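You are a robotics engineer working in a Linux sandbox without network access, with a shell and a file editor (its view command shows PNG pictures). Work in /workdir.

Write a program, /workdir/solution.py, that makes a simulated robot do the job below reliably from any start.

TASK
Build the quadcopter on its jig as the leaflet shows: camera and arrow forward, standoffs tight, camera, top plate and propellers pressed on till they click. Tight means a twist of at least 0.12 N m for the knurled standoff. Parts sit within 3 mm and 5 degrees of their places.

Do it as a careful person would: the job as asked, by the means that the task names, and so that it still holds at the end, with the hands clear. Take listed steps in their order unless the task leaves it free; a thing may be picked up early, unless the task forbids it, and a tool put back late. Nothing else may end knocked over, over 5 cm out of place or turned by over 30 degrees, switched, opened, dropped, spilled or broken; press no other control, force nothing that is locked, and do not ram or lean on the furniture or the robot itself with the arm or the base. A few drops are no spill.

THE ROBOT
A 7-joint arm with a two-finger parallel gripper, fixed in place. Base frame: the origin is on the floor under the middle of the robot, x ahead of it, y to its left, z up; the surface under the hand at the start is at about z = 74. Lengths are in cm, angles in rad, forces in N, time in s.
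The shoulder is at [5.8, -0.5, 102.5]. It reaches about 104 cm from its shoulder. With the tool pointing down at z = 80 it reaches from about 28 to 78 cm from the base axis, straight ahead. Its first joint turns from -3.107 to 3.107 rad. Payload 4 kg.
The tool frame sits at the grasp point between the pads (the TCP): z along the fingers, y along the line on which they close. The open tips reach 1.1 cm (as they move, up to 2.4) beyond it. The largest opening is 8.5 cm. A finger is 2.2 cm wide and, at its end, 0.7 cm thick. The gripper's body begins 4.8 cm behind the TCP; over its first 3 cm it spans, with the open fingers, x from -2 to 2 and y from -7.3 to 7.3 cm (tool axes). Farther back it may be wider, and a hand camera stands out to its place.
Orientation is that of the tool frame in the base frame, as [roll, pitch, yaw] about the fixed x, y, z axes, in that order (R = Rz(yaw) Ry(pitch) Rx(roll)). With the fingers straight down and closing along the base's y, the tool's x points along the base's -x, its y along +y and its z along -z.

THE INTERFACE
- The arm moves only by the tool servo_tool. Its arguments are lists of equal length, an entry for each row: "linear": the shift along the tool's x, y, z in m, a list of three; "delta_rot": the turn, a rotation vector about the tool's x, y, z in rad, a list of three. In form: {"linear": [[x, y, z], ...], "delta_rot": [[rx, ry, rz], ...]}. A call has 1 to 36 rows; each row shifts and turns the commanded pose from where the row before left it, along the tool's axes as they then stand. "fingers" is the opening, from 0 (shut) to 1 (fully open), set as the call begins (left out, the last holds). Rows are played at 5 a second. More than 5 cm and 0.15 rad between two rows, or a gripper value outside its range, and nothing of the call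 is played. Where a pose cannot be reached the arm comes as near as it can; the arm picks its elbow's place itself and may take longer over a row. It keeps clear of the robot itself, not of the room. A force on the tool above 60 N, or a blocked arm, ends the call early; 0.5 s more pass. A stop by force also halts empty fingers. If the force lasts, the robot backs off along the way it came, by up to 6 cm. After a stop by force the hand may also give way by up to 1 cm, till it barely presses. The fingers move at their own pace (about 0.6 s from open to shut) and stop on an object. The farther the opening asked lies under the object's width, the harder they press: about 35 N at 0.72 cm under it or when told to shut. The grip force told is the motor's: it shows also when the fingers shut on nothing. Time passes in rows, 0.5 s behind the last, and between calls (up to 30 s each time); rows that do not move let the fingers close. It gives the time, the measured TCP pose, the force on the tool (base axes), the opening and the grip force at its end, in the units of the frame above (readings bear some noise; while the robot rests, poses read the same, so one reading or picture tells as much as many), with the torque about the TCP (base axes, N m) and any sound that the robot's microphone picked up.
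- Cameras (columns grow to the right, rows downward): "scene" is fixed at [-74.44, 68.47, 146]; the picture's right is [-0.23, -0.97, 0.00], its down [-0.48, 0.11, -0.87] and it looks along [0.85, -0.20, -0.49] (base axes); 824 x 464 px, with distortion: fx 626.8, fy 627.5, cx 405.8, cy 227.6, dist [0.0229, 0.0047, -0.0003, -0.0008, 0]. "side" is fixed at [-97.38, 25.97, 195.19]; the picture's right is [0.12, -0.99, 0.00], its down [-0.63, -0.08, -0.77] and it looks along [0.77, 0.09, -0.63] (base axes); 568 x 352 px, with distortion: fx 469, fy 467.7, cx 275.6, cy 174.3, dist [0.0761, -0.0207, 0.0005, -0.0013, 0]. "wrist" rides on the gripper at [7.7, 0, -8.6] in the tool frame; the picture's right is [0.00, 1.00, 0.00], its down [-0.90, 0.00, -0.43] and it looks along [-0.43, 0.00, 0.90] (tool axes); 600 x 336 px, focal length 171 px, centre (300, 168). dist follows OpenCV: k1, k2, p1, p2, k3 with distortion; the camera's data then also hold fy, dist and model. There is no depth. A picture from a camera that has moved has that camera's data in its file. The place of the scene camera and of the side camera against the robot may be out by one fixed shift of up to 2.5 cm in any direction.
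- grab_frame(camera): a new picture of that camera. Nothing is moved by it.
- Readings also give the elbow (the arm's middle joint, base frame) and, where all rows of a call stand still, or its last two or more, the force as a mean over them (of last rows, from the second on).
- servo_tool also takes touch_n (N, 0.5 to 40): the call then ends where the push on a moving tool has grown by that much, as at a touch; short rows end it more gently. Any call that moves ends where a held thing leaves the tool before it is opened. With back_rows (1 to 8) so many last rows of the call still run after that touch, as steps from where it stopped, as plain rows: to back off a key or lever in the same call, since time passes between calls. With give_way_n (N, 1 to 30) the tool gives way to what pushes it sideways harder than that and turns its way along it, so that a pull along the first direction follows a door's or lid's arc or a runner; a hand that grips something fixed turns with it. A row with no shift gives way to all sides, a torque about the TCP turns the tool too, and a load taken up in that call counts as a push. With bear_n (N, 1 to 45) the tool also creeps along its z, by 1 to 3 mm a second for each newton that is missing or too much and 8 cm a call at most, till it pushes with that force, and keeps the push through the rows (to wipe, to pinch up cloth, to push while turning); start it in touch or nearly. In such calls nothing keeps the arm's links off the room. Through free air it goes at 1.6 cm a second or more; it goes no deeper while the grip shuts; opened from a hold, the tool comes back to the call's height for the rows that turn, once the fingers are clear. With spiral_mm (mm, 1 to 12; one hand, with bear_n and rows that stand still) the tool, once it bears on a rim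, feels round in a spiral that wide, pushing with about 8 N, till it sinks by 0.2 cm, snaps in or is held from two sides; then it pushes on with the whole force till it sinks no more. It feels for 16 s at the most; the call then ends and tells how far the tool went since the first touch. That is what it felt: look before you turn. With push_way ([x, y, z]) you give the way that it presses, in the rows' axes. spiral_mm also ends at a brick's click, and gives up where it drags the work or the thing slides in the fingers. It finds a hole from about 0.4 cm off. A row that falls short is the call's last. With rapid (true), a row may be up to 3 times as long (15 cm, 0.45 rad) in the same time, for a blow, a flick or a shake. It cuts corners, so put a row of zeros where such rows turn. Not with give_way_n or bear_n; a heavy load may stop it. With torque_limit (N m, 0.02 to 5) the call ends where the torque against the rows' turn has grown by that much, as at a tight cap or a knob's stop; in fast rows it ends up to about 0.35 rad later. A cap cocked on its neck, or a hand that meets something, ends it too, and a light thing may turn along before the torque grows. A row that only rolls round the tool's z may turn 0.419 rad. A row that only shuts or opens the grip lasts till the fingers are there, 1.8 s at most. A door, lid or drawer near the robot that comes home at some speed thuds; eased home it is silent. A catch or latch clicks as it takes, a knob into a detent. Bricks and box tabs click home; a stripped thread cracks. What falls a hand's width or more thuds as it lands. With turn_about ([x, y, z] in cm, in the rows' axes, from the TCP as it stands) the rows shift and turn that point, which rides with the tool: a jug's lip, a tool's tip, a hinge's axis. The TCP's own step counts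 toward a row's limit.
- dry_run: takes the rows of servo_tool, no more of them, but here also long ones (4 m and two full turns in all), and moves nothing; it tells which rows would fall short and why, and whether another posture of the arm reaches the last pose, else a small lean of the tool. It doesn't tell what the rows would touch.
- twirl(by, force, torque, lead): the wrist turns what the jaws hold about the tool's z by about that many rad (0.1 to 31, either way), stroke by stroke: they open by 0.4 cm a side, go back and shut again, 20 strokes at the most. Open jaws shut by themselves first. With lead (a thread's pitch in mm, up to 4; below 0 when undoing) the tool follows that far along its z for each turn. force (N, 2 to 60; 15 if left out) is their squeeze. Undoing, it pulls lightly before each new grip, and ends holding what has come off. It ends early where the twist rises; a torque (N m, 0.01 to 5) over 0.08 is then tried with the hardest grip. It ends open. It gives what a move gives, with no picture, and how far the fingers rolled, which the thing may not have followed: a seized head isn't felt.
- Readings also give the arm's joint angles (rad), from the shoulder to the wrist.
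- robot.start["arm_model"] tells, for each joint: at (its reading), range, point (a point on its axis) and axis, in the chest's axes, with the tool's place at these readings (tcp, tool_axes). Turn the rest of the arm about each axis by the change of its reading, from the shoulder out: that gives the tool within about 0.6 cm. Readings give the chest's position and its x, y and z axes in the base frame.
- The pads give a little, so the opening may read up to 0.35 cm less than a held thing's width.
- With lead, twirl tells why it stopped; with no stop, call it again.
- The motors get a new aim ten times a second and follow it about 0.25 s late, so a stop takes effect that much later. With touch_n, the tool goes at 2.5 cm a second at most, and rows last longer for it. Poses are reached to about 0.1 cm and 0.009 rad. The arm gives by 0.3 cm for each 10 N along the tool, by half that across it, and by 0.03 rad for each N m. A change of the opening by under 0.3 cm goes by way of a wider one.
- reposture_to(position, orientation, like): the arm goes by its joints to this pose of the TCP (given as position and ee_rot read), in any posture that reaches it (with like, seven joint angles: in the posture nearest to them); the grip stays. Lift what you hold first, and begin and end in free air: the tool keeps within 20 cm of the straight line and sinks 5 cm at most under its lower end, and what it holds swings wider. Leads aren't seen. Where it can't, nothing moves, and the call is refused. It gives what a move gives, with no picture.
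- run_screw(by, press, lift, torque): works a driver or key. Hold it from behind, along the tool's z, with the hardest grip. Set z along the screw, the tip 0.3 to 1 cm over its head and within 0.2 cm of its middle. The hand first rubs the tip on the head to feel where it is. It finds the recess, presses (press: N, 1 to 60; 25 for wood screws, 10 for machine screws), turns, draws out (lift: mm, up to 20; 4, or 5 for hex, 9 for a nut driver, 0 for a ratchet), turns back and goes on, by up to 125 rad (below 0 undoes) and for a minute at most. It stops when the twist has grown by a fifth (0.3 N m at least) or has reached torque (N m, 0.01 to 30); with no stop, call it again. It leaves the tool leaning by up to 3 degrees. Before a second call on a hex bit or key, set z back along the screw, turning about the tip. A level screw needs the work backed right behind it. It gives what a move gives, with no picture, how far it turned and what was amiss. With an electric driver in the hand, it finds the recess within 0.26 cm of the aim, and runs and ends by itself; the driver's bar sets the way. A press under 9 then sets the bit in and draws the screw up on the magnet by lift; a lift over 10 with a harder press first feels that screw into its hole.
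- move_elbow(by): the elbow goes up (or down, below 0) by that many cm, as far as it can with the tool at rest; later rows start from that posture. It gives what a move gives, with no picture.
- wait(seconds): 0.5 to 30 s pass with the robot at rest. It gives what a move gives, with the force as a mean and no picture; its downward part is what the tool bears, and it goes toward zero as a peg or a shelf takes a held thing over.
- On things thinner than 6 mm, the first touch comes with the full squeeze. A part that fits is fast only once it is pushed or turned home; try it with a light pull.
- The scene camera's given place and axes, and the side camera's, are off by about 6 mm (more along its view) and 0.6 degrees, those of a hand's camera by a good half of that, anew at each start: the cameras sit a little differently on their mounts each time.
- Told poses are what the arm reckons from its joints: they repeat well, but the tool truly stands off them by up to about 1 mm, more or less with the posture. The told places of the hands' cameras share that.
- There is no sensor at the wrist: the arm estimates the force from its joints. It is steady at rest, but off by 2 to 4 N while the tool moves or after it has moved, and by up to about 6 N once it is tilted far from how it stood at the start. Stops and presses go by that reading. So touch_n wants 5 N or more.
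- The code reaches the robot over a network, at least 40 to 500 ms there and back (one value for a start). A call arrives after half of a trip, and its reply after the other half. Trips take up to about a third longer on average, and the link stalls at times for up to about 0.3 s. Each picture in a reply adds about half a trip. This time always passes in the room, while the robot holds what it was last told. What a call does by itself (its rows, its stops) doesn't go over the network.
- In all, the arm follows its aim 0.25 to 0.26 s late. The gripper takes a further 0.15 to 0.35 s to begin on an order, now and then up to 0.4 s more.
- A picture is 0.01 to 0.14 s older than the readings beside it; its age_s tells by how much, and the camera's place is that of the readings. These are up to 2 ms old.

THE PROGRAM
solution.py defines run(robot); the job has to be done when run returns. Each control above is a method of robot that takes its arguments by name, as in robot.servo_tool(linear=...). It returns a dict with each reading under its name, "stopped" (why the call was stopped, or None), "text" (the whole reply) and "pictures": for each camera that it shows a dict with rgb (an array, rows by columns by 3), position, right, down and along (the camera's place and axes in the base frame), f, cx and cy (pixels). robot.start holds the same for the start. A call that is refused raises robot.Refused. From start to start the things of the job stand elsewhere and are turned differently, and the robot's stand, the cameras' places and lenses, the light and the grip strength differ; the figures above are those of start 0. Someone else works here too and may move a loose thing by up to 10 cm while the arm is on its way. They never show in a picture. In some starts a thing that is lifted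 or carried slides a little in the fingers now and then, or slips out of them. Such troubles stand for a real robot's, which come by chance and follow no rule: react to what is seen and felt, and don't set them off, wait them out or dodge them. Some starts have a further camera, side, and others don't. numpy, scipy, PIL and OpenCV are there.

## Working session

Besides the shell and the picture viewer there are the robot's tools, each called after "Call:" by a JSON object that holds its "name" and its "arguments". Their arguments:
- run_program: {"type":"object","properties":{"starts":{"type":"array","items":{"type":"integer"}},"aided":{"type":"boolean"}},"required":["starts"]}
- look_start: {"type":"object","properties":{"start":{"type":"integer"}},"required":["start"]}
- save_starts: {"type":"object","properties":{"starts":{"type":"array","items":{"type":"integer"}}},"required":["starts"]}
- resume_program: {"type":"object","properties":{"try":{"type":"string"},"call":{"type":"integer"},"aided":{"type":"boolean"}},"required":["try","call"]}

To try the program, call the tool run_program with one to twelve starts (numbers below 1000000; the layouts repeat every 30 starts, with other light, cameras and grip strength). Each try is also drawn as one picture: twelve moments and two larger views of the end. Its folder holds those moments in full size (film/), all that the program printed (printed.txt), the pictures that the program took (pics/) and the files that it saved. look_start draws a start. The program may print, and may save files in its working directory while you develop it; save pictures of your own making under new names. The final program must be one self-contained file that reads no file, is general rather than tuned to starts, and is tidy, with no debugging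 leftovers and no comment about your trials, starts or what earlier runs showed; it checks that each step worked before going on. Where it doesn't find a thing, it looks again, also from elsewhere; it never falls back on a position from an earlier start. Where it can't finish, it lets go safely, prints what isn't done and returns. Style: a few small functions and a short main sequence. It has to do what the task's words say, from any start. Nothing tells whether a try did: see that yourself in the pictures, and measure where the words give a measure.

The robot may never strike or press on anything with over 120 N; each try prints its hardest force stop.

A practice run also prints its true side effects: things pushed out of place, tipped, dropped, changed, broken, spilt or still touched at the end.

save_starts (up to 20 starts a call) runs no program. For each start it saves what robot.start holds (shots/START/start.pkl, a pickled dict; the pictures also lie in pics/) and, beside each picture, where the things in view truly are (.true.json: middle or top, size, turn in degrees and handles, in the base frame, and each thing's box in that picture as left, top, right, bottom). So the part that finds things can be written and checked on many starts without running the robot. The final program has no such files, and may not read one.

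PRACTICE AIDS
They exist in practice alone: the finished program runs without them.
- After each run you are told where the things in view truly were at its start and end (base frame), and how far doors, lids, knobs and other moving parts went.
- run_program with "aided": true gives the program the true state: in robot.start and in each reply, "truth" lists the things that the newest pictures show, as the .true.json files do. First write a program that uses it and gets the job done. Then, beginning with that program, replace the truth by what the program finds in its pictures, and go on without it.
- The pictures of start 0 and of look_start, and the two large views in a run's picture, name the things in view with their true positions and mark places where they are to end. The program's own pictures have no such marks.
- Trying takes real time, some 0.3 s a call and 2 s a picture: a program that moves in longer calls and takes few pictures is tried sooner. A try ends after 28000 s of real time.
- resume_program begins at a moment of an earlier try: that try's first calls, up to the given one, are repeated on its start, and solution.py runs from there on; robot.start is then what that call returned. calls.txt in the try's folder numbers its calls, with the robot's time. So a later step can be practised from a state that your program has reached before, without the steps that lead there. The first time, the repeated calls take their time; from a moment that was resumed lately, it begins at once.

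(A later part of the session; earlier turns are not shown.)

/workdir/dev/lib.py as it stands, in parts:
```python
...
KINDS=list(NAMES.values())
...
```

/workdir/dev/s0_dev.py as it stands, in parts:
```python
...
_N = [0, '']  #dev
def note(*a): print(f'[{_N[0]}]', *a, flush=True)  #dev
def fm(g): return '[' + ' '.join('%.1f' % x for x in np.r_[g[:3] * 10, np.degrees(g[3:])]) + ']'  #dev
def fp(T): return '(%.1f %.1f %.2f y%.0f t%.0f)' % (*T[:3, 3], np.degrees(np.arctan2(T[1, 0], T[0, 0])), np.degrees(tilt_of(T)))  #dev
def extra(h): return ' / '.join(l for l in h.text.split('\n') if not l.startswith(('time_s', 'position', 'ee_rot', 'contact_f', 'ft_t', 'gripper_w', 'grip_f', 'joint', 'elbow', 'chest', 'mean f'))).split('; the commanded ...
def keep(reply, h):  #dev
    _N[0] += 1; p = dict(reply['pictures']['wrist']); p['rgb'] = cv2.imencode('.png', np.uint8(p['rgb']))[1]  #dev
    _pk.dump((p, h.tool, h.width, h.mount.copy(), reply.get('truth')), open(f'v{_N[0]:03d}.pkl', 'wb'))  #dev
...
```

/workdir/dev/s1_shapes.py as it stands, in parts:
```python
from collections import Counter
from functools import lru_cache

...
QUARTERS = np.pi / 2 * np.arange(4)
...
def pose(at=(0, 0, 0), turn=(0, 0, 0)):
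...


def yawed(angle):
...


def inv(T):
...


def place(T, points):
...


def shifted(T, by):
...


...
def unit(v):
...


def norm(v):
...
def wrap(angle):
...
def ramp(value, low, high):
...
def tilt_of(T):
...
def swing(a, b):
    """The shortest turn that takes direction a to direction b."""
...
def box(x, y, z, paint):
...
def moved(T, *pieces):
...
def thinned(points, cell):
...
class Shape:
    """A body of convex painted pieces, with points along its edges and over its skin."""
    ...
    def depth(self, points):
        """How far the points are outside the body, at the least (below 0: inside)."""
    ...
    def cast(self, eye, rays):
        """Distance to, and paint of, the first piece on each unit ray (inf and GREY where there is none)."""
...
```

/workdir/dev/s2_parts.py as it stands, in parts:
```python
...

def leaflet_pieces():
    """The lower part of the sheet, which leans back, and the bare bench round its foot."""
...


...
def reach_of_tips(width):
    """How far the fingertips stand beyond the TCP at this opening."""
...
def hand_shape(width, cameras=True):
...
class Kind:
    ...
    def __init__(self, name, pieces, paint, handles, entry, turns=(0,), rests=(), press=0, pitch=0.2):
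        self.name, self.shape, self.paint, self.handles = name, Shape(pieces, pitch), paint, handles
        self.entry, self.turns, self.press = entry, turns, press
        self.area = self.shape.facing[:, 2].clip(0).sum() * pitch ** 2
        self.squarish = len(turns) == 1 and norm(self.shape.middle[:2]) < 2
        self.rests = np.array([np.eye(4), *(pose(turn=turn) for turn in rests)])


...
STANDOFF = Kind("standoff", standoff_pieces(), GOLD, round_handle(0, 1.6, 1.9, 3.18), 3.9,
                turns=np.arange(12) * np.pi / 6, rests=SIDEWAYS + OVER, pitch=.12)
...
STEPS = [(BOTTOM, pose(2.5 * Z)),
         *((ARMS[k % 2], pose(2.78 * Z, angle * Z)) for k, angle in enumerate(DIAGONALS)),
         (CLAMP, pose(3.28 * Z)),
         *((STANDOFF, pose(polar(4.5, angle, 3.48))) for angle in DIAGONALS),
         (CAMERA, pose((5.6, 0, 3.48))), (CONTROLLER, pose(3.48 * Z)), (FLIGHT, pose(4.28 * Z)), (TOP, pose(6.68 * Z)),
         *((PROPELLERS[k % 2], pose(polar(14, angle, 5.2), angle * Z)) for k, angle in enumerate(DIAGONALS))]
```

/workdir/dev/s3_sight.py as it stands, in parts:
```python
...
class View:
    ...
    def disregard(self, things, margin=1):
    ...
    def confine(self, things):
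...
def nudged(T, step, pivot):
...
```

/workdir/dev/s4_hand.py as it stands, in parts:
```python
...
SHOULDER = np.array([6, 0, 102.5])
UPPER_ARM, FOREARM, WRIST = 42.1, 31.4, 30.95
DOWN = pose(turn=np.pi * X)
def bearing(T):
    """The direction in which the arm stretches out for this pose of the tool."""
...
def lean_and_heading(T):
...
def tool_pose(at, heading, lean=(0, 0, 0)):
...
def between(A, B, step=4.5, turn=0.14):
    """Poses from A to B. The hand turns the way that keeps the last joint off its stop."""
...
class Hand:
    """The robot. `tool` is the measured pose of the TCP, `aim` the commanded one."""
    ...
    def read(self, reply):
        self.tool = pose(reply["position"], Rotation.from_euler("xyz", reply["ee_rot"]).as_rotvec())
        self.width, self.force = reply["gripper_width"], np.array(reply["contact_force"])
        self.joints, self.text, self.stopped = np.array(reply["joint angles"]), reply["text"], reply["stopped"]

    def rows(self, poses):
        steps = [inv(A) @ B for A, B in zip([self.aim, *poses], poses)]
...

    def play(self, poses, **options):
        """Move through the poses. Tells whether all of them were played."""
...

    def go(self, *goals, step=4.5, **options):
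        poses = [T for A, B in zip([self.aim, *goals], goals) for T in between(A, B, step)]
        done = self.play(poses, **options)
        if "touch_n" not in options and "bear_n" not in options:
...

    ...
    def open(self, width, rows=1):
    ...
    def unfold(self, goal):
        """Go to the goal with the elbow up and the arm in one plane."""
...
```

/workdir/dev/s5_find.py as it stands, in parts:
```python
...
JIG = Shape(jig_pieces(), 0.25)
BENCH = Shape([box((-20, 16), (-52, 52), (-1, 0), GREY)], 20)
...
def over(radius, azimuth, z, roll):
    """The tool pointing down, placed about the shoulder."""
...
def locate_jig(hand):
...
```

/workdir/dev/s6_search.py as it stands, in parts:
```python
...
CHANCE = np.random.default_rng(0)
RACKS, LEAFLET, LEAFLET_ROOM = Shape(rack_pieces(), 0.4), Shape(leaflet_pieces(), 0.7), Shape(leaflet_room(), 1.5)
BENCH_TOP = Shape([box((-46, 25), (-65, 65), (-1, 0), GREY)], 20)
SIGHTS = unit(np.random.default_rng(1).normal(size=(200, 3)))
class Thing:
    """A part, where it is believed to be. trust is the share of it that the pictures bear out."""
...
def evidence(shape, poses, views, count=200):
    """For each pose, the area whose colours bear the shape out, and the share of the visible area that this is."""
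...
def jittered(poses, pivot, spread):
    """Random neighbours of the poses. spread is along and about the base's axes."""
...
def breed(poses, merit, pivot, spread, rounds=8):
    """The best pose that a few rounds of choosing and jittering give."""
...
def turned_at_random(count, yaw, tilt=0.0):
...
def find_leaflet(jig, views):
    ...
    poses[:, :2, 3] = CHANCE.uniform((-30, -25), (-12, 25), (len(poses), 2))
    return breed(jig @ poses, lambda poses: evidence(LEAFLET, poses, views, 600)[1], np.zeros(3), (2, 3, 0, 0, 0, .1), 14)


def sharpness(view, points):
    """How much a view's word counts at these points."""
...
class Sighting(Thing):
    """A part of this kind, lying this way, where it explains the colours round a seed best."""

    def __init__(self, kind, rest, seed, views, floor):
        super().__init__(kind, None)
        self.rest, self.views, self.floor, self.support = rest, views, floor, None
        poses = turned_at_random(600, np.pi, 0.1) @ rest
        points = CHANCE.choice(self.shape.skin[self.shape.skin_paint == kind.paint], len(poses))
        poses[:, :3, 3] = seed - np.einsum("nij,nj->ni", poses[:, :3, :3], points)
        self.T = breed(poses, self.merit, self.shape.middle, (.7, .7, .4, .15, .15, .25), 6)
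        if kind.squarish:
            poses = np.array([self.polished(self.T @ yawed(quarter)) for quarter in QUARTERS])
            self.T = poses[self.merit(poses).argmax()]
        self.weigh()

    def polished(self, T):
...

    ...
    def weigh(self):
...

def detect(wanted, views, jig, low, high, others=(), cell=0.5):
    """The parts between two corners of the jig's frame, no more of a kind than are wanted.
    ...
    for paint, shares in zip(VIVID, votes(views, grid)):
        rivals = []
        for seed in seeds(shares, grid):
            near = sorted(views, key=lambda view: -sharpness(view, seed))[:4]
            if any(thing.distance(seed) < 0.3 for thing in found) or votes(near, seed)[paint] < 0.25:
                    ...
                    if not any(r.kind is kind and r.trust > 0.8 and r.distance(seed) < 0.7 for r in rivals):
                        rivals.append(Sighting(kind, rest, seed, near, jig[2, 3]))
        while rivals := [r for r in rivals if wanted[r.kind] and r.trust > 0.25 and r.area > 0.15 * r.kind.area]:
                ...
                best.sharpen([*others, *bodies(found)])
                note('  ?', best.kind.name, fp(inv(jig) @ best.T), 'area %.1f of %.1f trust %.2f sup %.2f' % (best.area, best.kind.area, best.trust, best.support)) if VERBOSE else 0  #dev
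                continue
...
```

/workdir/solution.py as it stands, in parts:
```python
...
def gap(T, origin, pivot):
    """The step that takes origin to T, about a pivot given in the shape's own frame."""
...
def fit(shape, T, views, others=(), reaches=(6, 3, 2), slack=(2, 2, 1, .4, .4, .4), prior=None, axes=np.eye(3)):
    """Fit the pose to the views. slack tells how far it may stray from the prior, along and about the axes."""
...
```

View /tmp/a.png

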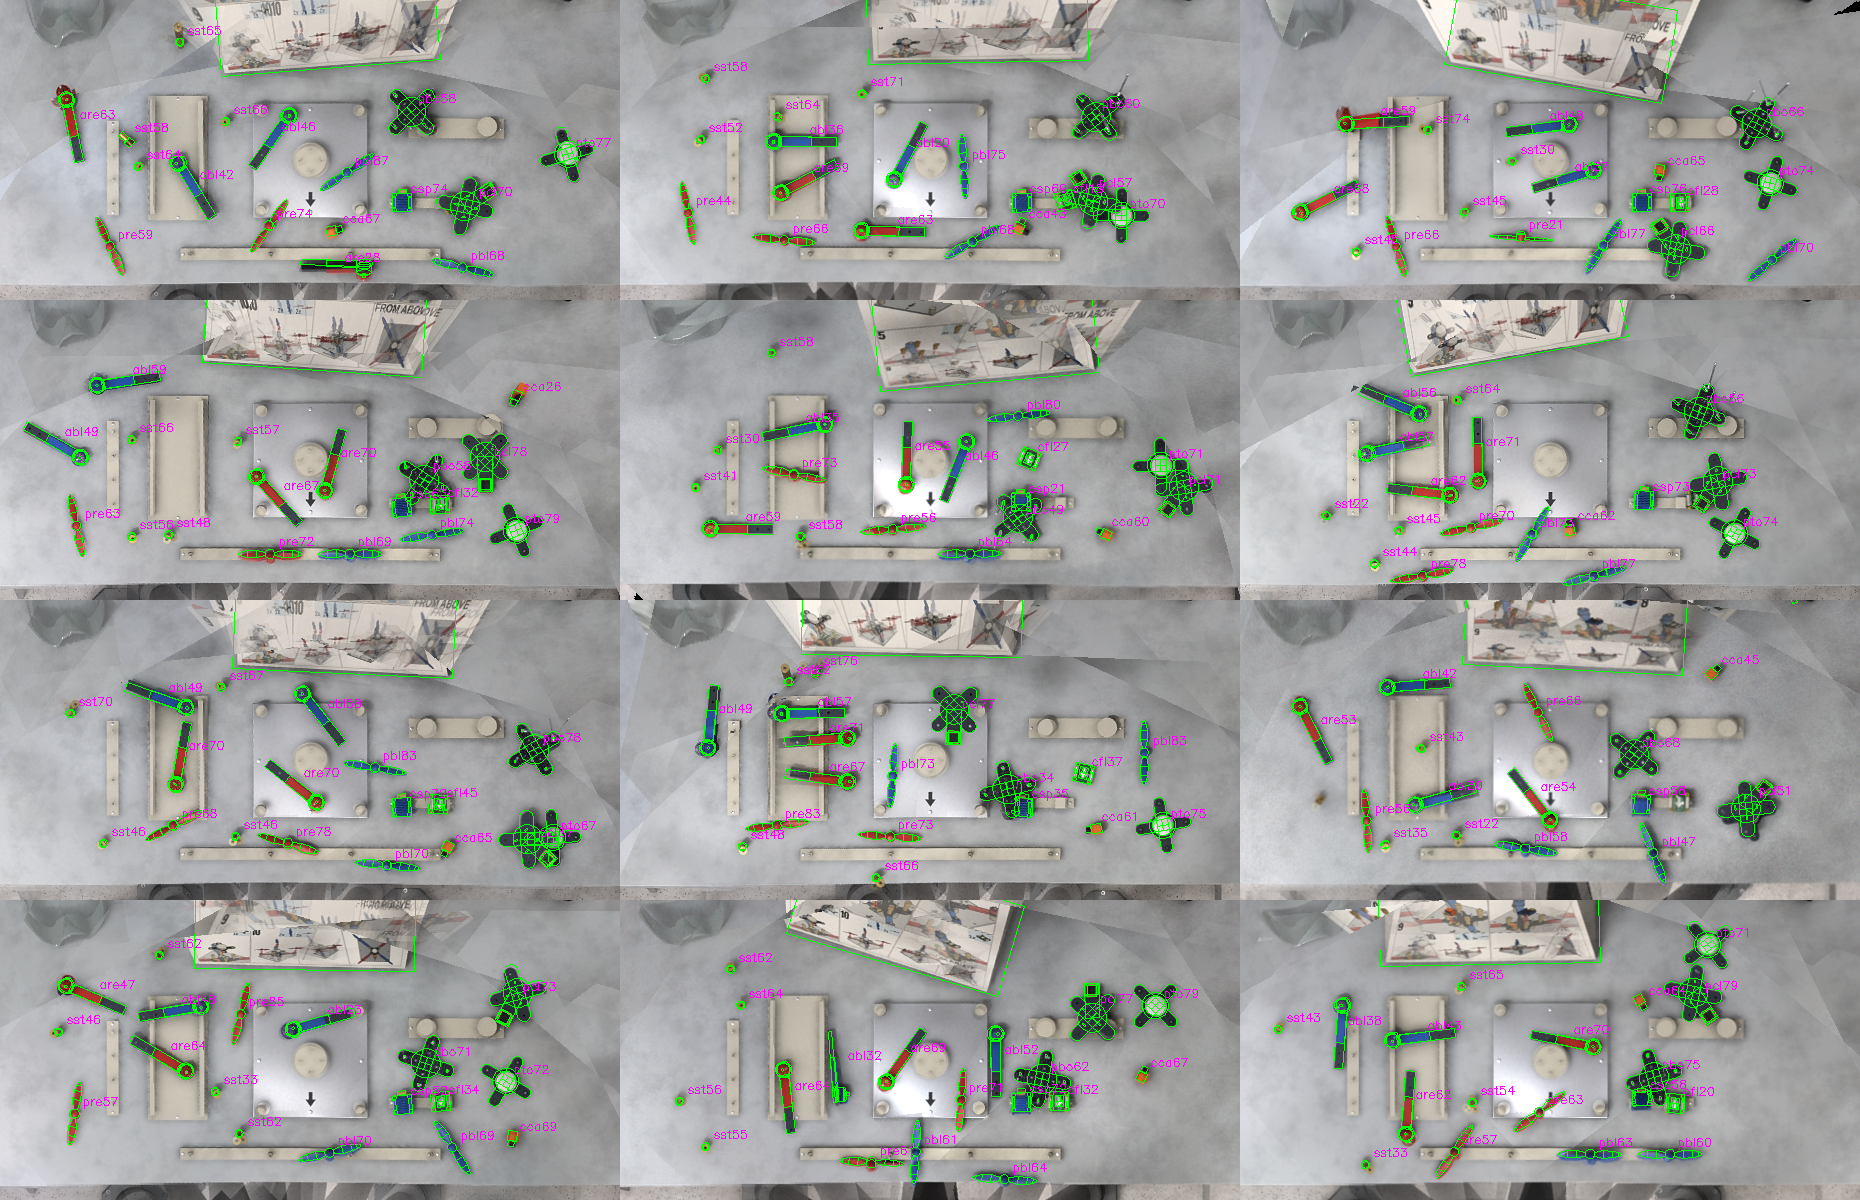

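```bash
cd /workdir/dev
python3 - <<'E'
s=open('s6_search.py').read()
s=s.replace("""    return breed(jig @ poses, lambda poses: evidence(LEAFLET, poses, views, 600)[1], np.zeros(3), (2, 3, 0, 0, 0, .1), 14)
""","""    T = breed(jig @ poses, lambda poses: evidence(LEAFLET, poses, views, 600)[1], np.zeros(3), (2, 3, 0, 0, 0, .1), 14)
    return fit(SHEET, T, views, (), (12, 8, 4), (1, 2, .001, .0001, .0001, .1))[0]
""")
s=s.replace("BENCH_TOP =","SHEET = Shape(sheet_pieces(30), 1.0)\nBENCH_TOP =")
s=s.replace('''    """A part of this kind, lying this way, where it explains the colours round a seed best."""

    def __init__(self, kind, rest, seed, views, floor):
        super().__init__(kind, None)
        self.rest, self.views, self.floor, self.support = rest, views, floor, None
        poses = turned_at_random(600, np.pi, 0.1) @ rest
        points = CHANCE.choice(self.shape.skin[self.shape.skin_paint == kind.paint], len(poses))
        poses[:, :3, 3] = seed - np.einsum("nij,nj->ni", poses[:, :3, :3], points)
        self.T = breed(poses, self.merit, self.shape.middle, (.7, .7, .4, .15, .15, .25), 6)
        if kind.squarish:
            poses = np.array([self.polished(self.T @ yawed(quarter)) for quarter in QUARTERS])
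            self.T = poses[self.merit(poses).argmax()]
        self.weigh()
''','''    """A guess at a part, and what it is worth in the views."""

    def __init__(self, kind, T, views, floor):
        super().__init__(kind, T.copy())
        self.rest = kind.rests[(kind.rests[:, 2, :3] @ T[2, :3]).argmax()]
        self.views, self.floor, self.support = views, floor, None
        self.weigh()

    def search(self, seed):
        """Go to where the colours round the seed are explained best."""
        poses = turned_at_random(600, np.pi, 0.1) @ self.rest
        points = CHANCE.choice(self.shape.skin[self.shape.skin_paint == self.kind.paint], len(poses))
        poses[:, :3, 3] = seed - np.einsum("nij,nj->ni", poses[:, :3, :3], points)
        self.T = breed(poses, self.merit, self.shape.middle, (.7, .7, .4, .15, .15, .25), 6)
        if self.kind.squarish:
            poses = np.array([self.polished(self.T @ yawed(quarter)) for quarter in QUARTERS])
            self.T = poses[self.merit(poses).argmax()]
        self.weigh()
        return self
''')
s=s.replace('''def detect(wanted, views, jig, low, high, others=(), cell=0.5):''','''def best_views(views, point):
    return sorted(views, key=lambda view: -sharpness(view, point))[:4]


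def detect(wanted, views, jig, low, high, others=(), expected=(), cell=0.5):''')
s=s.replace("""        rivals = []
""","""        rivals = [Sighting(t.kind, t.T, best_views(views, t.middle), jig[2, 3]) for t in expected if t.kind.paint == paint]
""")
s=s.replace("near = sorted(views, key=lambda view: -sharpness(view, seed))[:4]","near = best_views(views, seed)")
s=s.replace("Sighting(kind, rest, seed, near, jig[2, 3]))","Sighting(kind, rest, near, jig[2, 3]).search(seed))")
open('s6_search.py','w').write(s)
s=open('s2_parts.py').read()
s=s.replace('''def leaflet_pieces():
    """The lower part of the sheet, which leans back, and the bare bench round its foot."""
    sheet = moved(pose(turn=-np.pi / 6 * Y), box((-.1, 0), (-21, 21), (0, 8), PAPER))
    return [*sheet, box((0, 4), (-25, 25), (-.1, 0), GREY), *(box((-4, 0), y, (-.1, 0), GREY) for y in ((21, 25), (-25, -21)))]
''','''def sheet_pieces(height):
    return moved(pose(turn=-np.pi / 6 * Y), box((-.1, 0), (-21, 21), (0, height), PAPER))


def leaflet_pieces():
    """The lower part of the leaflet, which leans back, and the bare bench round its foot."""
    sides = [box((-4, 0), y, (-.1, 0), GREY) for y in ((21, 25), (-25, -21))]
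    return [*sheet_pieces(8), box((0, 4), (-25, 25), (-.1, 0), GREY), *sides]
''')
open('s2_parts.py','w').write(s)
E
cat > s7_plan.py <<'E'


# ---------------------------------------------------------------- planning

CARRY = 9.5
PLAY = 0.9
Grip = namedtuple("Grip", "pose width lean cost")


def posture_cost(T):
    """How awkward these poses of the tool are for the arm; inf where it can't take them."""
    up, ahead = -T[..., :3, 2], T[..., :3, 0]
    wrist = T[..., :3, 3] + WRIST * up - SHOULDER
    span, azimuth = norm(wrist), np.arctan2(wrist[..., 1], wrist[..., 0])
    droop = np.arccos(np.clip((span ** 2 + FOREARM ** 2 - UPPER_ARM ** 2) / (2 * span * FOREARM), -1, 1))
    pitch = np.arcsin(wrist[..., 2] / span) - droop
    bend = -np.cos(pitch) * (up[..., 0] * np.cos(azimuth) + up[..., 1] * np.sin(azimuth)) - np.sin(pitch) * up[..., 2]
    level = ahead - ahead[..., 2:] / (1.000001 + up[..., 2:]) * (up + Z)
    roll = abs(wrap(np.arctan2(level[..., 1], level[..., 0]) - azimuth))
    lean = np.arccos(np.clip(up[..., 2], -1, 1))
    able = (span > NEAREST) & (span < FARTHEST) & (bend > -0.35) & (roll < 2.8) & (lean < 1.05)
    return np.where(able, lean + 0.4 * ramp(span, FARTHEST - 3, FARTHEST) + 0.5 * ramp(roll, 2, 2.8), np.inf)


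def within_reach(T):
    """The pose, shifted toward or away from the shoulder if need be."""
    wrist = place(T, -WRIST * Z) - SHOULDER
    near, far = (np.sqrt(max(span ** 2 - wrist[2] ** 2, 400)) for span in (NEAREST, FARTHEST))
    radius = norm(wrist[:2])
    return shifted(T, wrist * [1, 1, 0] * (np.clip(radius, near, far) / radius - 1))


def lowest(T, corners):
    return (T[..., 2, :3] @ corners.T).min(-1) + T[..., 2, 3]


def hull_of(width):
    return hand_shape(round(min(width, 8.5), 1))


def clearance(T, width, cloud):
    """The gap between the hand and the points that it does not pass over."""
    hull = hull_of(width)
    local = place(inv(T), cloud[cloud[:, 2] > lowest(T, hull.corners) - 0.02])
    return hull.depth(local[(abs(local[:, :2]) < 11).all(1)]).min(initial=9)


def crowding(T, width, cloud):
    """The cost of working the fingers here; inf where they would hit something."""
    room = min(clearance(T, width + PLAY, cloud), clearance(T, width, cloud))
    return np.inf if room < 0.08 else 1.5 * ramp(room, 0.7, 0) ** 2


def grip_pose(handle, flip, lean, tips):
    """The tool in the part's frame, leaning about the line of closing, with its lowest corner at the level of tips."""
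    x, y, angle, width = handle[:4]
    T = yawed(angle - np.pi / 2 + flip) @ DOWN @ pose(turn=lean * Y)
    side = -np.sign(T[2, 0]) * min(0.7, 1.5 * abs(lean))
    anchor = x, y, tips + (1.1 - abs(side)) * abs(np.sin(lean))
    return pose(anchor) @ T @ pose((-side, 0, -reach_of_tips(width)))


@lru_cache(None)
def grips_of(kind):
    """All the ways to hold a kind of part that keep the hand off the rest of it."""
    grips = []
    for handle, flip, lean in product(kind.handles, (0, np.pi), np.arange(-6, 7) * np.pi / 18):
        width, low, high, cost = handle[3:]
        for shallow in (0, .2, .4, .6):
            G = grip_pose(handle, flip, lean, low + shallow * (high - low))
            if clearance(G, width + 0.3, kind.shape.cloud) > 0.02 and clearance(G, width + PLAY, kind.shape.cloud) > 0.08:
                blind = G[:2, 0] @ G[:2, 3] > 5
                grips.append(Grip(G, width, abs(lean), cost + 0.5 * abs(lean) + 3 * shallow ** 2 + 0.3 * blind))
    return grips


def choose_grip(thing, cloud, floor, failures, seats=None, seat_cloud=None):
    """The cheapest grip on the thing. With seats, only a straight one that also works at one of them."""
    grips = [grip for grip in grips_of(thing.kind) if seats is None or grip.lean == 0]
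    poses = np.array([grip.pose for grip in grips])
    tools = thing.T @ poses
    costs = [grip.cost for grip in grips] + posture_cost(tools) + 0.1 * posture_cost(shifted(tools, 5 * Z))
    for T in failures:
        costs += 1.2 * (norm(tools[:, :3, 3] - T[:3, 3]) < 1.5) * (abs(tools[:, :3, 1] @ T[:3, 1]) > 0.95)
    there = np.zeros((1, len(grips))) if seats is None else posture_cost(seats[:, None] @ poses)
    cloud = cloud[norm(cloud - thing.middle) < 40]
    best, least = None, np.inf
    for i in np.argsort(costs + there.min(0)):
        grip = grips[i]
        if costs[i] + there[:, i].min() >= least:
            break
        if lowest(tools[i], hull_of(grip.width).corners) < floor:
            continue
        cost = costs[i] + crowding(tools[i], grip.width, cloud)
        for k in np.argsort(there[:, i]):
            if cost + there[k, i] < least:
                total = cost + there[k, i] + (0 if seats is None else crowding(seats[k] @ grip.pose, grip.width, seat_cloud))
                if total < least:
                    best, least = (grip, None if seats is None else seats[k], total), total
    return best


def overhang(upper, lower):
    """How many points of one thing lie over the other."""
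    if norm(upper.middle - lower.middle) > upper.shape.radius + lower.shape.radius:
        return 0
    eye, points = place(inv(lower.T), lower.middle + 1000 * Z), place(inv(lower.T), upper.cloud)
    distance = lower.shape.cast(eye, unit(points - eye))[0]
    return np.sum(np.isfinite(distance) & (distance > norm(points - eye)))


class Bench:
    """What is known of the bench: the jig, the leaflet, the loose parts and the fitted ones."""

    def __init__(self, jig, leaflet):
        self.jig, self.leaflet, self.floor = jig, leaflet, jig[2, 3]
        self.loose, self.built, self.failures = [], [], []
        self.fixed = [(JIG, jig), (RACKS, jig)]
        self.fixed_cloud = np.vstack([place(T, shape.cloud) for shape, T in [*self.fixed, (LEAFLET_ROOM, leaflet)]])
        self.airframe = [Thing(kind, jig @ seat) for kind, seat in STEPS]

    def bodies(self, without=None):
        return self.fixed + bodies(thing for thing in self.built + self.loose if thing is not without)

    def cloud(self, things):
        return np.vstack([self.fixed_cloud, *(thing.cloud for thing in self.built + things)])

    def others(self, thing):
        return [other for other in self.loose if other is not thing]

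    def wanted(self):
        return Counter(kind for kind, _ in STEPS) - Counter(thing.kind for thing in self.built)

    def update(self, views, point=None, radius=65):
        """Find the loose parts anew, all of them or those round a point."""
        middle = np.zeros(2) if point is None else place(inv(self.jig), point)[:2]
        low, high = np.maximum(middle - radius, (-32, -64)), np.minimum(middle + radius, (25, 64))
        near = [thing for thing in self.loose if abs(place(inv(self.jig), thing.middle)[:2] - middle).max() < radius]
        far = [thing for thing in self.loose if thing not in near]
        for view in views:
            view.confine([(BENCH_TOP, self.jig)])
            view.disregard([(LEAFLET_ROOM, self.leaflet), *bodies(self.built + far)])
        fresh = detect(self.wanted(), views, self.jig, low, (*high, 8 if self.built else 4),
                       self.fixed + bodies(self.built + far), near)
        ranked = sorted(fresh + far, key=lambda thing: -thing.trust - 0.25 * (thing in fresh))
        self.loose = [thing for kind, count in self.wanted().items() for thing in [t for t in ranked if t.kind is kind][:count]]
        return [thing for thing in fresh if thing in self.loose]

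    def lying_on(self, thing):
        return [other for other in self.others(thing) if overhang(other, thing) > max(3, overhang(thing, other))]

    def in_the_way(self, seat):
        """The loose parts that are on the jig or close to a seat."""
        def on_jig(thing):
            return abs(place(inv(self.jig), thing.cloud)[:, :2]).max(1).min() < 9.5

        return [thing for thing in self.loose if on_jig(thing) or seat.distance(thing.cloud).min() < 1]

    def room(self, cell=0.5):
        """A function that tells how far points are from anything that a part should not be put on."""
        origin, free = np.array([-25, -66]), np.zeros((104, 264), np.uint8)

        def cells(points):
            index = np.int32((place(inv(self.jig), points)[..., :2] - origin) / cell)
            return tuple(np.moveaxis(np.clip(index, 0, np.array(free.shape) - 1), -1, 0))

        free[14:98, 6:-6] = 1
        free[cells(self.cloud(self.loose + self.airframe))] = 0
        distance = cv2.distanceTransform(cv2.erode(free, np.ones((2, 2))), cv2.DIST_L2, 3) * cell
        return lambda points: distance[cells(points)]

    def free_spot(self, load, width, start, avoid):
        """An upright pose on the bare bench for the held part, from which a straight grip can take it."""
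        room = self.room()
        spots = place(self.jig, np.array(list(product(np.arange(-16, 23, 1.0), np.arange(-60, 60, 1.0), [0]))))
        away = norm((spots - SHOULDER)[:, :2])
        spots = spots[(room(spots) > 1.5) & (away > 32) & (away < 66)]
        poses = turned_at_random(6000, np.pi)
        poses[:, :3, 3] = CHANCE.choice(spots, len(poses)) - poses[:, :3, :3] @ (load.shape.middle * [1, 1, 0])
        rim = thinned(load.shape.cloud * [1, 1, 0], 1.0)
        gaps = room(np.einsum("nij,mj->nmi", poses[:, :3, :3], rim) + poses[:, None, :3, 3]).min(1)
        tools = poses @ inv(load.T)
        costs = (posture_cost(tools) + 0.1 * posture_cost(shifted(tools, 8 * Z)) + 3 * ramp(gaps, 4, 0) ** 2
                 + 0.008 * norm(tools[:, :3, 3] - start) + ramp(norm((poses[:, :3, 3] - SHOULDER)[:, :2]), 64, 72))
        for point in avoid:
            costs += 2 * (norm(poses[:, :3, 3] - point) < 8)
        cloud = self.cloud(self.loose)
        order = [i for i in np.argsort(costs) if gaps[i] > 0.4][:25]
        return poses[min(order, key=lambda i: costs[i] + min(crowding(tools[i], width, cloud), 9))]
E
cat > s8_act.py <<'E'


# ---------------------------------------------------------------- handling parts

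class Trouble(Exception):
    """A step went otherwise than planned."""


class Worker:
    """The hand at the bench. `load` is the part in the fingers, posed in the tool's frame."""

    def __init__(self, hand, bench):
        self.hand, self.bench, self.load, self.grip_width = hand, bench, None, 0

    # -------- moving

    def corners(self):
        own = np.vstack([hull_of(width).corners for width in (self.hand.width, 1.5)])
        return own if self.load is None else np.vstack([own, place(self.load.T, self.load.shape.corners)])

    def raised(self, T, level=CARRY, way=Z):
        """The pose, drawn back along a way till the hand and its load are above a level."""
        return shifted(T, way / way[2] * max(0, self.bench.floor + level - lowest(T, self.corners())))

    def clears_leaflet(self, T):
        points = np.vstack([self.corners(), hull_of(8.5).cloud])
        return LEAFLET_ROOM.depth(place(inv(self.bench.leaflet) @ T, points)).min() > 0.5

    def forward(self, T):
        """The pose, brought toward the robot till it is level with the jig."""
        return shifted(T, self.bench.jig[:3, 0] * max(0, -place(inv(self.bench.jig), T[:3, 3])[0]))

    def route(self, *stops):
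        return [within_reach(self.raised(T)) for A, B in zip(stops, stops[1:]) for T in between(A, B, 4.2, 0.135)]

    def travel(self, goal, **options):
        """Rise to the carrying level and go over the goal, round the leaflet."""
        A, B = (within_reach(self.raised(T)) for T in (self.hand.aim, goal))
        for via in ([], [self.forward(A)], [self.forward(B)], [self.forward(A), self.forward(B)]):
            path = self.route(A, *via, B)
            if all(map(self.clears_leaflet, path[:-1])):
                break
        if not self.hand.go(A, *path, step=4.9, **options):
            self.check_load()
            note('travel short', extra(self.hand), self.hand.joints.round(2))  #dev
            self.hand.unfold(self.raised(self.forward(B), 20))
            self.move(self.raised(B, 20), B)

    def move(self, *goals, **options):
        if not self.hand.go(*goals, **options):
            self.check_load()
            raise Trouble(f"the arm stopped: {self.hand.stopped}")

    def feel(self, goal, step, force=7):
        """Go toward the goal till something is touched. Tells how far it still is."""
        self.hand.go(goal, step=step, touch_n=force)
        self.check_load()
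        return norm((self.hand.tool - goal)[:3, 3])

    def check_load(self):
        if self.load and ("left the tool" in (self.hand.stopped or "") or self.hand.width < 0.5 * self.grip_width):
            raise Trouble("the part slipped out")

    # -------- looking

    def look(self):
        return self.hand.look((BENCH, self.bench.jig))

    def views_of(self, point, level=CARRY, offsets=((1.5, 5.5), (3.5, -5.5))):
        """Pictures of a point from some places above it."""
        away = (point - SHOULDER) * [1, 1, 0]
        roll = np.clip(wrap(lean_and_heading(self.hand.aim)[1] - bearing(self.hand.aim)), -1.6, 1.6)
        lean = np.interp(norm(away), (22, 32, 62, 90), (-.25, 0, 0, .7)) * np.cross(unit(away), Z)
        T = tool_pose(point, np.arctan2(away[1], away[0]) + roll, lean)
        views = []
        for x, y in offsets:
            goal = within_reach(self.raised(T @ pose((-x, y, 0)), level, -T[:3, 2]))
            while not self.clears_leaflet(goal):
                goal = shifted(goal, self.bench.leaflet[:3, 0])
            self.travel(goal, fingers=1)
            views.append(self.look())
        return views

    def look_round(self, point):
        note('look round', place(inv(self.bench.jig), point).round(1))  #dev
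        self.bench.update(self.views_of(point, 16, ((-6, 8), (10, 0), (-6, -8))), point, 18)

    def survey(self):
        self.travel(over(45, bearing(self.hand.aim), self.bench.floor + 21, 1.57), fingers=1)
        self.bench.update(survey(self.hand, self.bench.jig))
        report(self.bench)  #dev

    def examine(self, thing):
        """The part as close views show it, or None if it isn't there."""
        views = self.views_of(thing.middle)
        fresh = [t for t in self.bench.update(views, thing.middle, 9) if t.kind is thing.kind]
        found = min(fresh, key=lambda t: norm(t.middle - thing.middle), default=None)
        if found:
            found.views = views
            self.refit(found)
        else:
            self.look_round(thing.middle)
        return found

    def refit(self, thing):
        """Fit the part to its views, upright if they allow it."""
        others = self.bench.bodies(thing)
        T, share = fit(thing.shape, thing.T, thing.views, others, (4, 2, 2), (.5, .5, .5, .2, .2, .2))
        if tilt_of(T) < 0.15:
            level = nudged(T, np.r_[0, 0, 0, swing(T[:3, 2], Z)], place(T, thing.shape.middle))
            level, its_share = fit(thing.shape, level, thing.views, others, (2, 2), (.5, .5, .5, 1e-4, 1e-4, .2))
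            if its_share > share - 0.02:
                T = level
        thing.T = shifted(T, Z * max(0, self.bench.floor - lowest(T, thing.shape.corners)))
        note(' fit', thing.kind.name, fp(inv(self.bench.jig) @ thing.T), 'sup %.2f' % share, off_truth(thing))  #dev

    def refit_load(self):
        """See how the part sits in the fingers."""
        view, tool, load = self.look(), self.hand.tool, self.load
        slack, others = (.5, .15, .5, .04, .2, .08), self.bench.bodies()
        T, share = fit(load.shape, tool @ load.T, [view], others, (6, 4, 3, 2, 2), slack, axes=tool[:3, :3])
        if share < 0.55:
            def merit(poses):
                area, part = evidence(load.shape, tool @ poses, [view])
                return area * abs(part)

            pivot, spread = place(inv(load.T), reach_of_tips(self.grip_width) * Z), (.6, .03, .6, .01, .25, .02)
            start = tool @ breed(jittered(np.tile(load.T, (400, 1, 1)), pivot, spread), merit, pivot, spread)
            other = fit(load.shape, start, [view], others, (4, 3, 2, 2), slack, axes=tool[:3, :3])
            T, share = other if other[1] > share + 0.08 else (T, share)
        note(' held', fm(gap(inv(tool) @ T, load.T, load.shape.middle)), 'sup %.2f w %.2f' % (share, self.hand.width), off_truth(Thing(load.kind, T)))  #dev
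        if share < 0.25:
            raise Trouble("the part is not seen in the fingers")
        load.T = inv(tool) @ T

    # -------- taking and putting down

    def pick(self, thing, grip):
        hand, goal = self.hand, thing.T @ grip.pose
        back = -goal[:3, 2]
        self.travel(self.raised(goal, CARRY, back), fingers=min(1, (grip.width + PLAY) / 8.5))
        top = thing.cloud[:, 2].max() - self.bench.floor
        self.move(self.raised(shifted(goal, 3 * back), top + 0.5, back), step=2.5)
        view = self.look()
        if evidence(thing.shape, thing.T[None], [view])[1][0] < 0.15:
            raise Trouble("the part has moved")
        thing.views.append(view)
        self.refit(thing)
        thing.views, goal = [], thing.T @ grip.pose
        self.bench.failures.append(goal)
        self.move(shifted(goal, back * ((hand.aim - goal)[:3, 3] @ back)))
        if self.feel(shifted(goal, 0.4 * back), 0.5, 8) > 0.3 or self.feel(goal, 0.2, 9) > 0.3:
            raise Trouble("the fingers met something")
        hand.open(0, 3)
        note(' shut', '%.2f of %.2f' % (hand.width, grip.width), hand.force.round(0))  #dev
        if not -0.5 < hand.width - grip.width < 0.35:
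            hand.open(max(hand.width, grip.width) + PLAY)
            raise Trouble("the grip has the wrong width")
        self.bench.loose.remove(thing)
        self.load, self.grip_width = Thing(thing.kind, inv(hand.tool) @ thing.T), grip.width
        if self.feel(shifted(hand.aim, 1.5 * Z), 0.5, 20) > 0.5:
            self.let_go()
            raise Trouble("the part is caught")
        self.travel(hand.aim)
        self.refit_load()
        self.bench.failures.pop()

    def let_go(self):
        """Open the fingers a little and draw them back. Gives the part as it was left."""
        thing, self.load = Thing(self.load.kind, self.hand.tool @ self.load.T, 0.6), None
        self.hand.open(self.grip_width + PLAY, 2)
        self.withdraw()
        return thing

    def withdraw(self):
        back = -self.hand.aim[:3, 2]
        self.hand.go(shifted(self.hand.aim, 2 * back), step=1)
        self.hand.go(within_reach(self.raised(self.hand.aim, CARRY, back)))

    def put_aside(self, look=True):
        """Stand the held part upright on a free spot."""
        tried = []
        while True:
            spot = self.bench.free_spot(self.load, self.grip_width, self.hand.aim[:3, 3], tried)
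            tried.append(spot[:3, 3])
            self.travel(spot @ inv(self.load.T))
            if look:
                self.refit_load()
            goal = self.raised(spot @ inv(self.load.T), -0.02)
            self.move(shifted(goal, 3 * Z), step=2.5)
            if (self.feel(shifted(goal, 0.5 * Z), 0.5) < 0.3 and self.feel(shifted(goal, -0.12 * Z), 0.15) < 0.5) or len(tried) > 2:
                note(' aside', fp(inv(self.bench.jig) @ spot), fm(gap(self.hand.tool @ self.load.T, spot, np.zeros(3))), self.hand.force.round(0))  #dev
                return self.bench.loose.append(self.let_go())
            note(' spot taken', fp(inv(self.bench.jig) @ spot), extra(self.hand))  #dev

    def recover(self):
        """Get the hand free and empty, and see what lies under it."""
        point = self.hand.tool[:3, 3] * [1, 1, 0] + (self.bench.floor + 1) * Z
        try:
            self.check_load()
            if self.load:
                return self.put_aside(look=False)
        except Trouble:
            point = self.hand.tool[:3, 3] * [1, 1, 0] + (self.bench.floor + 1) * Z
        if self.load:
            self.let_go()
        self.withdraw()
        self.look_round(point)

    # -------- fitting

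    def height(self, seat):
        return (self.hand.tool @ self.load.T)[2, 3] - seat[2, 3]

    def bear(self, force, rows, **options):
        """Push down with a force, then ease off."""
        hand = self.hand
        hand.play([hand.aim] * rows, bear_n=force, **options)
        text, hand.aim = hand.text, shifted(hand.tool, -0.03 * max(hand.force[2], 0) * Z)
        note(' bear', force, options, hand.force.round(0), extra(hand))  #dev
        self.check_load()
        hand.play([shifted(hand.aim, 0.03 * max(hand.force[2] - 4, 0) * Z)])
        return text

    def thread(self, seat):
        """Bring the held part down over its studs, pins or socket."""
        kind = self.load.kind
        low = kind.rest_height
        for attempt in range(3):
            self.move(shifted(seat, (kind.entry + 0.8) * Z) @ inv(self.load.T), step=2.5)
            self.refit_load()
            goal = seat @ inv(self.load.T)
            if tilt_of(goal @ DOWN) > 0.15 or clearance(goal, self.grip_width, self.bench.cloud([])) < 0:
                raise Trouble("the part has shifted in the fingers")
            self.move(shifted(goal, (kind.entry + 0.4) * Z))
            self.feel(shifted(goal, -0.12 * Z), 0.25)
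            note(' down', fm(gap(self.hand.tool @ self.load.T, seat, np.zeros(3))), self.hand.force.round(0), extra(self.hand))  #dev
            if self.height(seat) > low:
                self.bear(10, 3, spiral_mm=3)
                note(' after', fm(gap(self.hand.tool @ self.load.T, seat, np.zeros(3))))  #dev
            if self.height(seat) <= low:
                return
        raise Trouble("the part does not go on")

    def click(self, seat):
        for force in (self.load.kind.press, 1.4 * self.load.kind.press):
            text = self.bear(force, 8)
            note(' pressed', fm(gap(self.hand.tool @ self.load.T, seat, np.zeros(3))))  #dev
            if "click" in text:
                return

    def tighten(self, seat):
        hand = self.hand
        for _ in range(5):
            hand.read(hand.robot.twirl(by=12, force=15, torque=0.2, lead=0.8))
            hand.aim = hand.tool
            note(' twirl', fm(gap(self.hand.tool @ self.load.T, seat, np.zeros(3)))[:22], extra(hand))  #dev
            if "twist" in hand.text:
                return

    def install(self, seat):
        self.travel(seat @ inv(self.load.T))
        self.thread(seat)
        if self.load.kind.press:
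            self.click(seat)
        if self.load.kind is STANDOFF:
            self.tighten(seat)
        thing = Thing(self.let_go().kind, seat)
        view = self.look()
        T, share = fit(thing.shape, seat, [view], self.bench.bodies(), (5, 3, 2), (.3, .3, .3, .1, .1, .1))
        note(' end', fm(gap(T, seat, thing.shape.middle)), 'sup %.2f col %.2f' % (share, evidence(thing.shape, seat[None], [view])[1][0]), off_truth(thing))  #dev
        self.bench.built.append(thing)
E
cat > s9_main.py <<'E'


# ---------------------------------------------------------------- the job

def survey(hand, jig):
    """Pictures of the whole bench from two arcs."""
    ahead, views = bearing(jig @ DOWN), []
    for radius, z, roll, sweep in ((52, 21, 1.57, np.linspace(1.1, -1.1, 9)), (60, 25, 0, np.linspace(-1, 1, 6))):
        for azimuth in ahead + sweep:
            start = bearing(hand.aim)
            hand.go(*(over(radius, a, jig[2, 3] + z, roll) for a in np.linspace(start, azimuth, 2 + int(abs(azimuth - start) / 0.4))[1:]))
            views.append(hand.look((BENCH, jig)))
    return views


def nearest(worker, kind):
    """A loose part of the kind. If none is known, the bench is searched again."""
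    bench = worker.bench
    if not any(thing.kind is kind for thing in bench.loose):
        worker.survey()
    return min((thing for thing in bench.loose if thing.kind is kind), default=None,
               key=lambda thing: 50 * len(bench.lying_on(thing)) + norm(thing.middle - bench.jig[:3, 3]))


def advance(worker, thing, seat=None, depth=0):
    """One move toward fitting a part: move what hinders it, stand it where it can be taken straight, or fit it."""
    bench = worker.bench
    thing = worker.examine(thing)
    if thing is None:
        return
    hindering = bench.lying_on(thing)
    if hindering and depth < 3:
        note(' covered by', hindering[0].kind.name)  #dev
        return advance(worker, hindering[0], None, depth + 1)
    cloud = bench.cloud(bench.others(thing))
    direct = seat and choose_grip(thing, cloud, bench.floor, bench.failures,
                                  np.array([seat.T @ yawed(turn) for turn in thing.kind.turns]), cloud)
    plan = direct or choose_grip(thing, cloud, bench.floor, bench.failures)
    if plan is None:
        alone = choose_grip(thing, bench.cloud([]), bench.floor, bench.failures)
        if alone is None or depth > 2:
            raise Trouble("no way to take the part")
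        goal, width = thing.T @ alone[0].pose, alone[0].width + PLAY
        note(' hemmed in')  #dev
        return advance(worker, min(bench.others(thing), key=lambda t: clearance(goal, width, t.cloud)), None, depth + 1)
    note(' plan', 'direct' if direct else 'aside', 'at %.1f %.1f %.1f' % tuple(plan[0].pose[:3, 3]), 'w %.1f lean %.0f cost %.2f' % (plan[0].width, np.degrees(plan[0].lean), plan[2]))  #dev
    worker.pick(thing, plan[0])
    if direct:
        worker.install(plan[1])
    else:
        worker.put_aside()


def fit_part(worker, seat):
    """Tells whether the part got onto its seat."""
    bench, count = worker.bench, len(worker.bench.built)
    note('==', seat.kind.name, 't %.0f cpu %.0f' % (worker.hand.time, _tm.process_time()))  #dev
    for _ in range(16):
        try:
            thing = nearest(worker, seat.kind)
            hindering = [other for other in bench.in_the_way(seat) if other is not thing]
            if hindering:
                advance(worker, hindering[0])
            elif thing:
                advance(worker, thing, seat)
        except Trouble as trouble:
            note('!!', trouble, extra(worker.hand))  #dev
            worker.recover()
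        if len(bench.built) > count:
            return True
    return False


def run(robot):
    hand = Hand(robot)
    jig, views = locate_jig(hand)
    if jig is None:
        return print("Nothing is built: the jig was not found.")
    views = views[1:] + survey(hand, jig)
    worker = Worker(hand, Bench(jig, find_leaflet(jig, views)))
    worker.bench.update(views)
    del views
    report(worker.bench)  #dev
    for number, seat in enumerate(worker.bench.airframe):
        if not fit_part(worker, seat):
            print("Not fitted:", ", ".join(kind.name for kind, _ in STEPS[number:]))
            break
    worker.travel(over(40, bearing(jig @ DOWN), jig[2, 3] + 25, 0), fingers=1)
    finish(worker)  #dev
E
python3 - <<'E'
s=open('/workdir/dev/s1_shapes.py').read()
s=s.replace("from collections import Counter\nfrom functools import lru_cache","from collections import Counter, namedtuple\nfrom functools import lru_cache\nfrom itertools import product")
open('/workdir/dev/s1_shapes.py','w').write(s)
s=open('/workdir/dev/s4_hand.py').read()
s=s.replace("DOWN =","NEAREST, FARTHEST = 25.5, 72.5\nDOWN =",1)
s=s.replace("""    def rows(self, poses):""","""        self.time = reply['time_s']; _TRUTH[:] = reply.get('truth') or _TRUTH  #dev

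    def rows(self, poses):""").replace("reply[\"stopped\"]\n\n        self.time","reply[\"stopped\"]\n        self.time")
s=s.replace("def go(self, *goals, step=4.5, **options):\n        poses = [T for A, B in zip([self.aim, *goals], goals) for T in between(A, B, step)]","def go(self, *goals, step=4.5, **options):\n        poses = [T for A, B in zip([self.aim, *goals], goals) for T in between(A, B, step, 0.145)]")
open('/workdir/dev/s4_hand.py','w').write(s)
s=open('/workdir/dev/s2_parts.py').read()
s=s.replace("self.entry, self.turns, self.press = entry, turns, press","self.entry, self.turns, self.press, self.rest_height = entry, turns, press, 1.3 if press else .7 if 'stand' in name else .2")
open('/workdir/dev/s2_parts.py','w').write(s)
s=open('/workdir/dev/s0_dev.py').read()
s=s.replace("    _N[0] += 1; p =","    _TRUTH[:] = reply.get('truth') or []; _N[0] += 1; p =")
s+='''_TRUTH = []  #dev
_NAMES = {'antenna top plate': 'top plate', 'blue motor arm': 'blue arm', 'red motor arm': 'red arm', 'blue speed controller board': 'speed controller', 'green flight controller board': 'flight controller', 'knurled standoff': 'standoff', 'orange nose camera': 'camera', 'studded bottom plate': 'bottom plate'}  #dev
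def off_truth(t):  #dev
    c = [u for u in _TRUTH if _NAMES.get(u['name'], u['name']) == t.kind.name]  #dev
    if not c: return ''  #dev
    w = place(t.T, t.shape.corners); m = (w.min(0) + w.max(0)) / 2 if 0 else t.middle  #dev
    u = min(c, key=lambda u: norm(np.array(u['centre']) - m)); d = (np.array(u['centre']) - m) * 10  #dev
    return '' if norm(d) > 50 else 'T(%.0f %.0f %.0f t%s)' % (*d, u.get('tilt', 0))  #dev
def report(b):  #dev
    note('leaflet', fp(inv(b.jig) @ b.leaflet), 'missing', [(k.name, n) for k, n in (b.wanted() - Counter(t.kind for t in b.loose)).items()], 'weak', [(t.kind.name, round(t.trust, 2)) for t in b.loose if t.trust < .3])  #dev
    _pk.dump((b.jig, b.leaflet, [(t.kind.name, t.T, t.trust) for t in b.loose]), open(f'bench{_N[0]:03d}.pkl', 'wb'))  #dev
def finish(w):  #dev
    w.look(); print('.\\n' * 12, 'built', len(w.bench.built), 't %.0f cpu %.0f' % (w.hand.time, _tm.process_time()))  #dev
'''
open('/workdir/dev/s0_dev.py','w').write(s)
E
cat > t.py <<'E'
from lib import *
import warnings; warnings.simplefilter('ignore')
t0=time.time()
for k in KINDS: print(k.name,len(grips_of(k)),sum(g.lean==0 for g in grips_of(k)),round(time.time()-t0,1),end='; ')
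D={**pickle.load(open('/tmp/det0.pkl','rb')),**pickle.load(open('/tmp/det6.pkl','rb'))}; KN={k.name:k for k in KINDS}
for s,(J,lf,F) in D.items():
    b=Bench(J,lf); b.loose=[Thing(KN[n],T,tr) for n,T,tr in F]; out=[]; t0=time.time()
    for seat in b.airframe:
        c=[t for t in b.loose if t.kind is seat.kind]
        for t in b.in_the_way(seat):
            if c and t is c[0]: continue
            p=choose_grip(t,b.cloud(b.others(t)),b.floor,[]); b.loose.remove(t)
            if p is None: out.append('CLEAR-NONE '+t.kind.name); continue
            sp=b.free_spot(Thing(t.kind,inv(p[0].pose)),p[0].width,t.middle,[]); b.loose.append(Thing(t.kind,sp)); out.append('c%.1f'%p[2])
        c=[t for t in b.loose if t.kind is seat.kind]
        if c:
            t=c[0]; on=b.lying_on(t)
            if on: out.append('%s under %s'%(t.kind.name,on[0].kind.name))
            seats=np.array([seat.T@yawed(a) for a in t.kind.turns]); cl=b.cloud(b.others(t))
            p=choose_grip(t,cl,b.floor,[],seats,cl); b.loose.remove(t)
            if p: out.append('%.1f'%p[2] if p[2]<1.5 else '%s %.1f'%(t.kind.name,p[2]))
            else:
                p=choose_grip(t,cl,b.floor,[])
                if p is None: out.append('NONE %s %s'%(t.kind.name,fp(inv(J)@t.T)))
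                else:
                    sp=b.free_spot(Thing(t.kind,inv(p[0].pose)),p[0].width,t.middle,[]); cl=b.cloud(b.loose); q=choose_grip(Thing(t.kind,sp),cl,b.floor,[],seats,cl)
                    out.append('[%s L%.0f %.1f>%s]'%(t.kind.name,np.degrees(p[0].lean),p[2],q and round(q[2],1)))
        b.built.append(seat)
    print('\n',s,'%.1fs'%(time.time()-t0),' '.join(out),end='')
E
python3 t.py
```

```text
top plate 1248 96 1.0; blue arm 1734 136 2.7; red arm 1734 136 4.2; blue propeller 852 48 4.8; red propeller 792 48 5.4; speed controller 104 8 5.5; clamp plate 726 56 6.0; flight controller 208 16 6.1; standoff 1248 96 6.7; camera 104 8 6.7; bottom plate 416 32 7.0; 
 0 1.7s c0.8 c0.0 c0.5 0.5 0.7 [red arm L20 0.9>0.3] 0.3 NONE red arm (20.1 -3.2 1.37 y88 t109) 0.4 [standoff L30 0.9>0.0] NONE standoff (-5.2 -37.9 0.82 y-42 t90) 0.0 0.0 0.1 0.4 [top plate L20 0.6>0.0] 0.0 0.0 0.0 0.0
 1 1.0s c0.0 c0.5 [bottom plate L10 0.3>0.0] 0.1 0.4 0.2 0.0 0.6 0.1 0.0 [standoff L10 0.5>0.0] 0.0 [camera L0 0.0>0.4] 0.3 1.0 0.0 0.7 0.0 0.0 0.0
 2 1.5s c0.3 c0.5 c0.0 [bottom plate L20 0.8>0.0] 0.1 0.6 0.3 [red arm L30 1.4>0.1] 0.4 [standoff L10 0.3>0.0] 0.0 0.0 0.0 0.2 0.4 0.8 0.1 0.3 [red propeller L0 0.1>None] [blue propeller L0 0.0>None] NONE red propeller (16.1 -5.9 1.00 y-93 t95)
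 3 0.9s c0.5 c0.5 0.3 [blue arm L20 1.1>0.0] 0.3 0.5 0.0 0.6 0.0 0.0 0.0 0.0 [camera L40 1.1>0.1] 0.5 0.3 0.0 0.1 0.3 0.1 0.0
 4 1.1s c0.5 c0.5 0.3 0.0 0.4 0.1 0.0 [clamp plate L20 0.6>0.2] 0.0 0.0 0.0 0.0 0.2 0.9 1.2 [top plate L10 0.4>0.0] 0.0 0.2 0.1 0.8
 5 0.7s c0.1 [bottom plate L20 0.4>0.0] 0.5 0.4 0.5 0.0 0.3 0.2 0.0 0.0 0.0 [camera L0 0.0>0.4] 0.4 0.0 0.0 0.1 0.0 0.0
 6 1.7s c0.5 c0.3 c0.6 [bottom plate L10 0.5>0.0] 0.3 0.3 0.2 0.0 0.4 [standoff L20 0.6>0.0] [standoff L10 0.3>0.0] 0.0 0.0 0.2 0.4 0.3 0.0 0.5 0.6 0.0 0.7
 7 1.0s c0.0 c0.0 bottom plate under speed controller 0.1 1.2 0.5 [blue arm L20 1.1>0.3] 0.3 0.2 [standoff L20 0.7>0.0] [standoff L20 0.7>0.0] 0.0 0.0 0.2 1.1 0.3 0.0 0.0 1.1 0.2 0.5
 8 0.7s c0.1 c0.2 0.1 0.2 0.8 0.6 0.0 0.5 NONE standoff (-31.5 49.0 2.02 y102 t94) 0.0 0.1 0.0 [camera L0 0.1>0.1] 0.5 0.0 0.1 0.1 0.0
 9 1.0s c0.6 0.1 0.1 0.6 0.2 red arm 2.0 [clamp plate L20 0.7>0.2] [standoff L20 0.6>0.0] 0.0 [standoff L10 0.3>0.0] 0.0 0.1 0.4 0.3 0.0 0.0 1.1 0.5 0.0
 14 1.4s c0.2 c0.1 0.1 0.7 0.8 [blue arm L60 1.7>0.3] 0.0 0.4 [standoff L10 0.3>0.0] 0.0 0.0 0.0 [camera L0 0.0>0.5] 0.3 0.3 [top plate L10 0.3>0.0] 0.0 [red propeller L20 0.8>0.0] 0.0 0.0
 19 1.0s c0.5 c0.0 bottom plate under flight controller 0.1 0.1 0.6 0.9 0.0 0.2 0.0 0.0 0.4 0.0 0.2 1.2 0.7 [top plate L20 0.6>0.0] 0.0 0.0 0.0 0.0
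```

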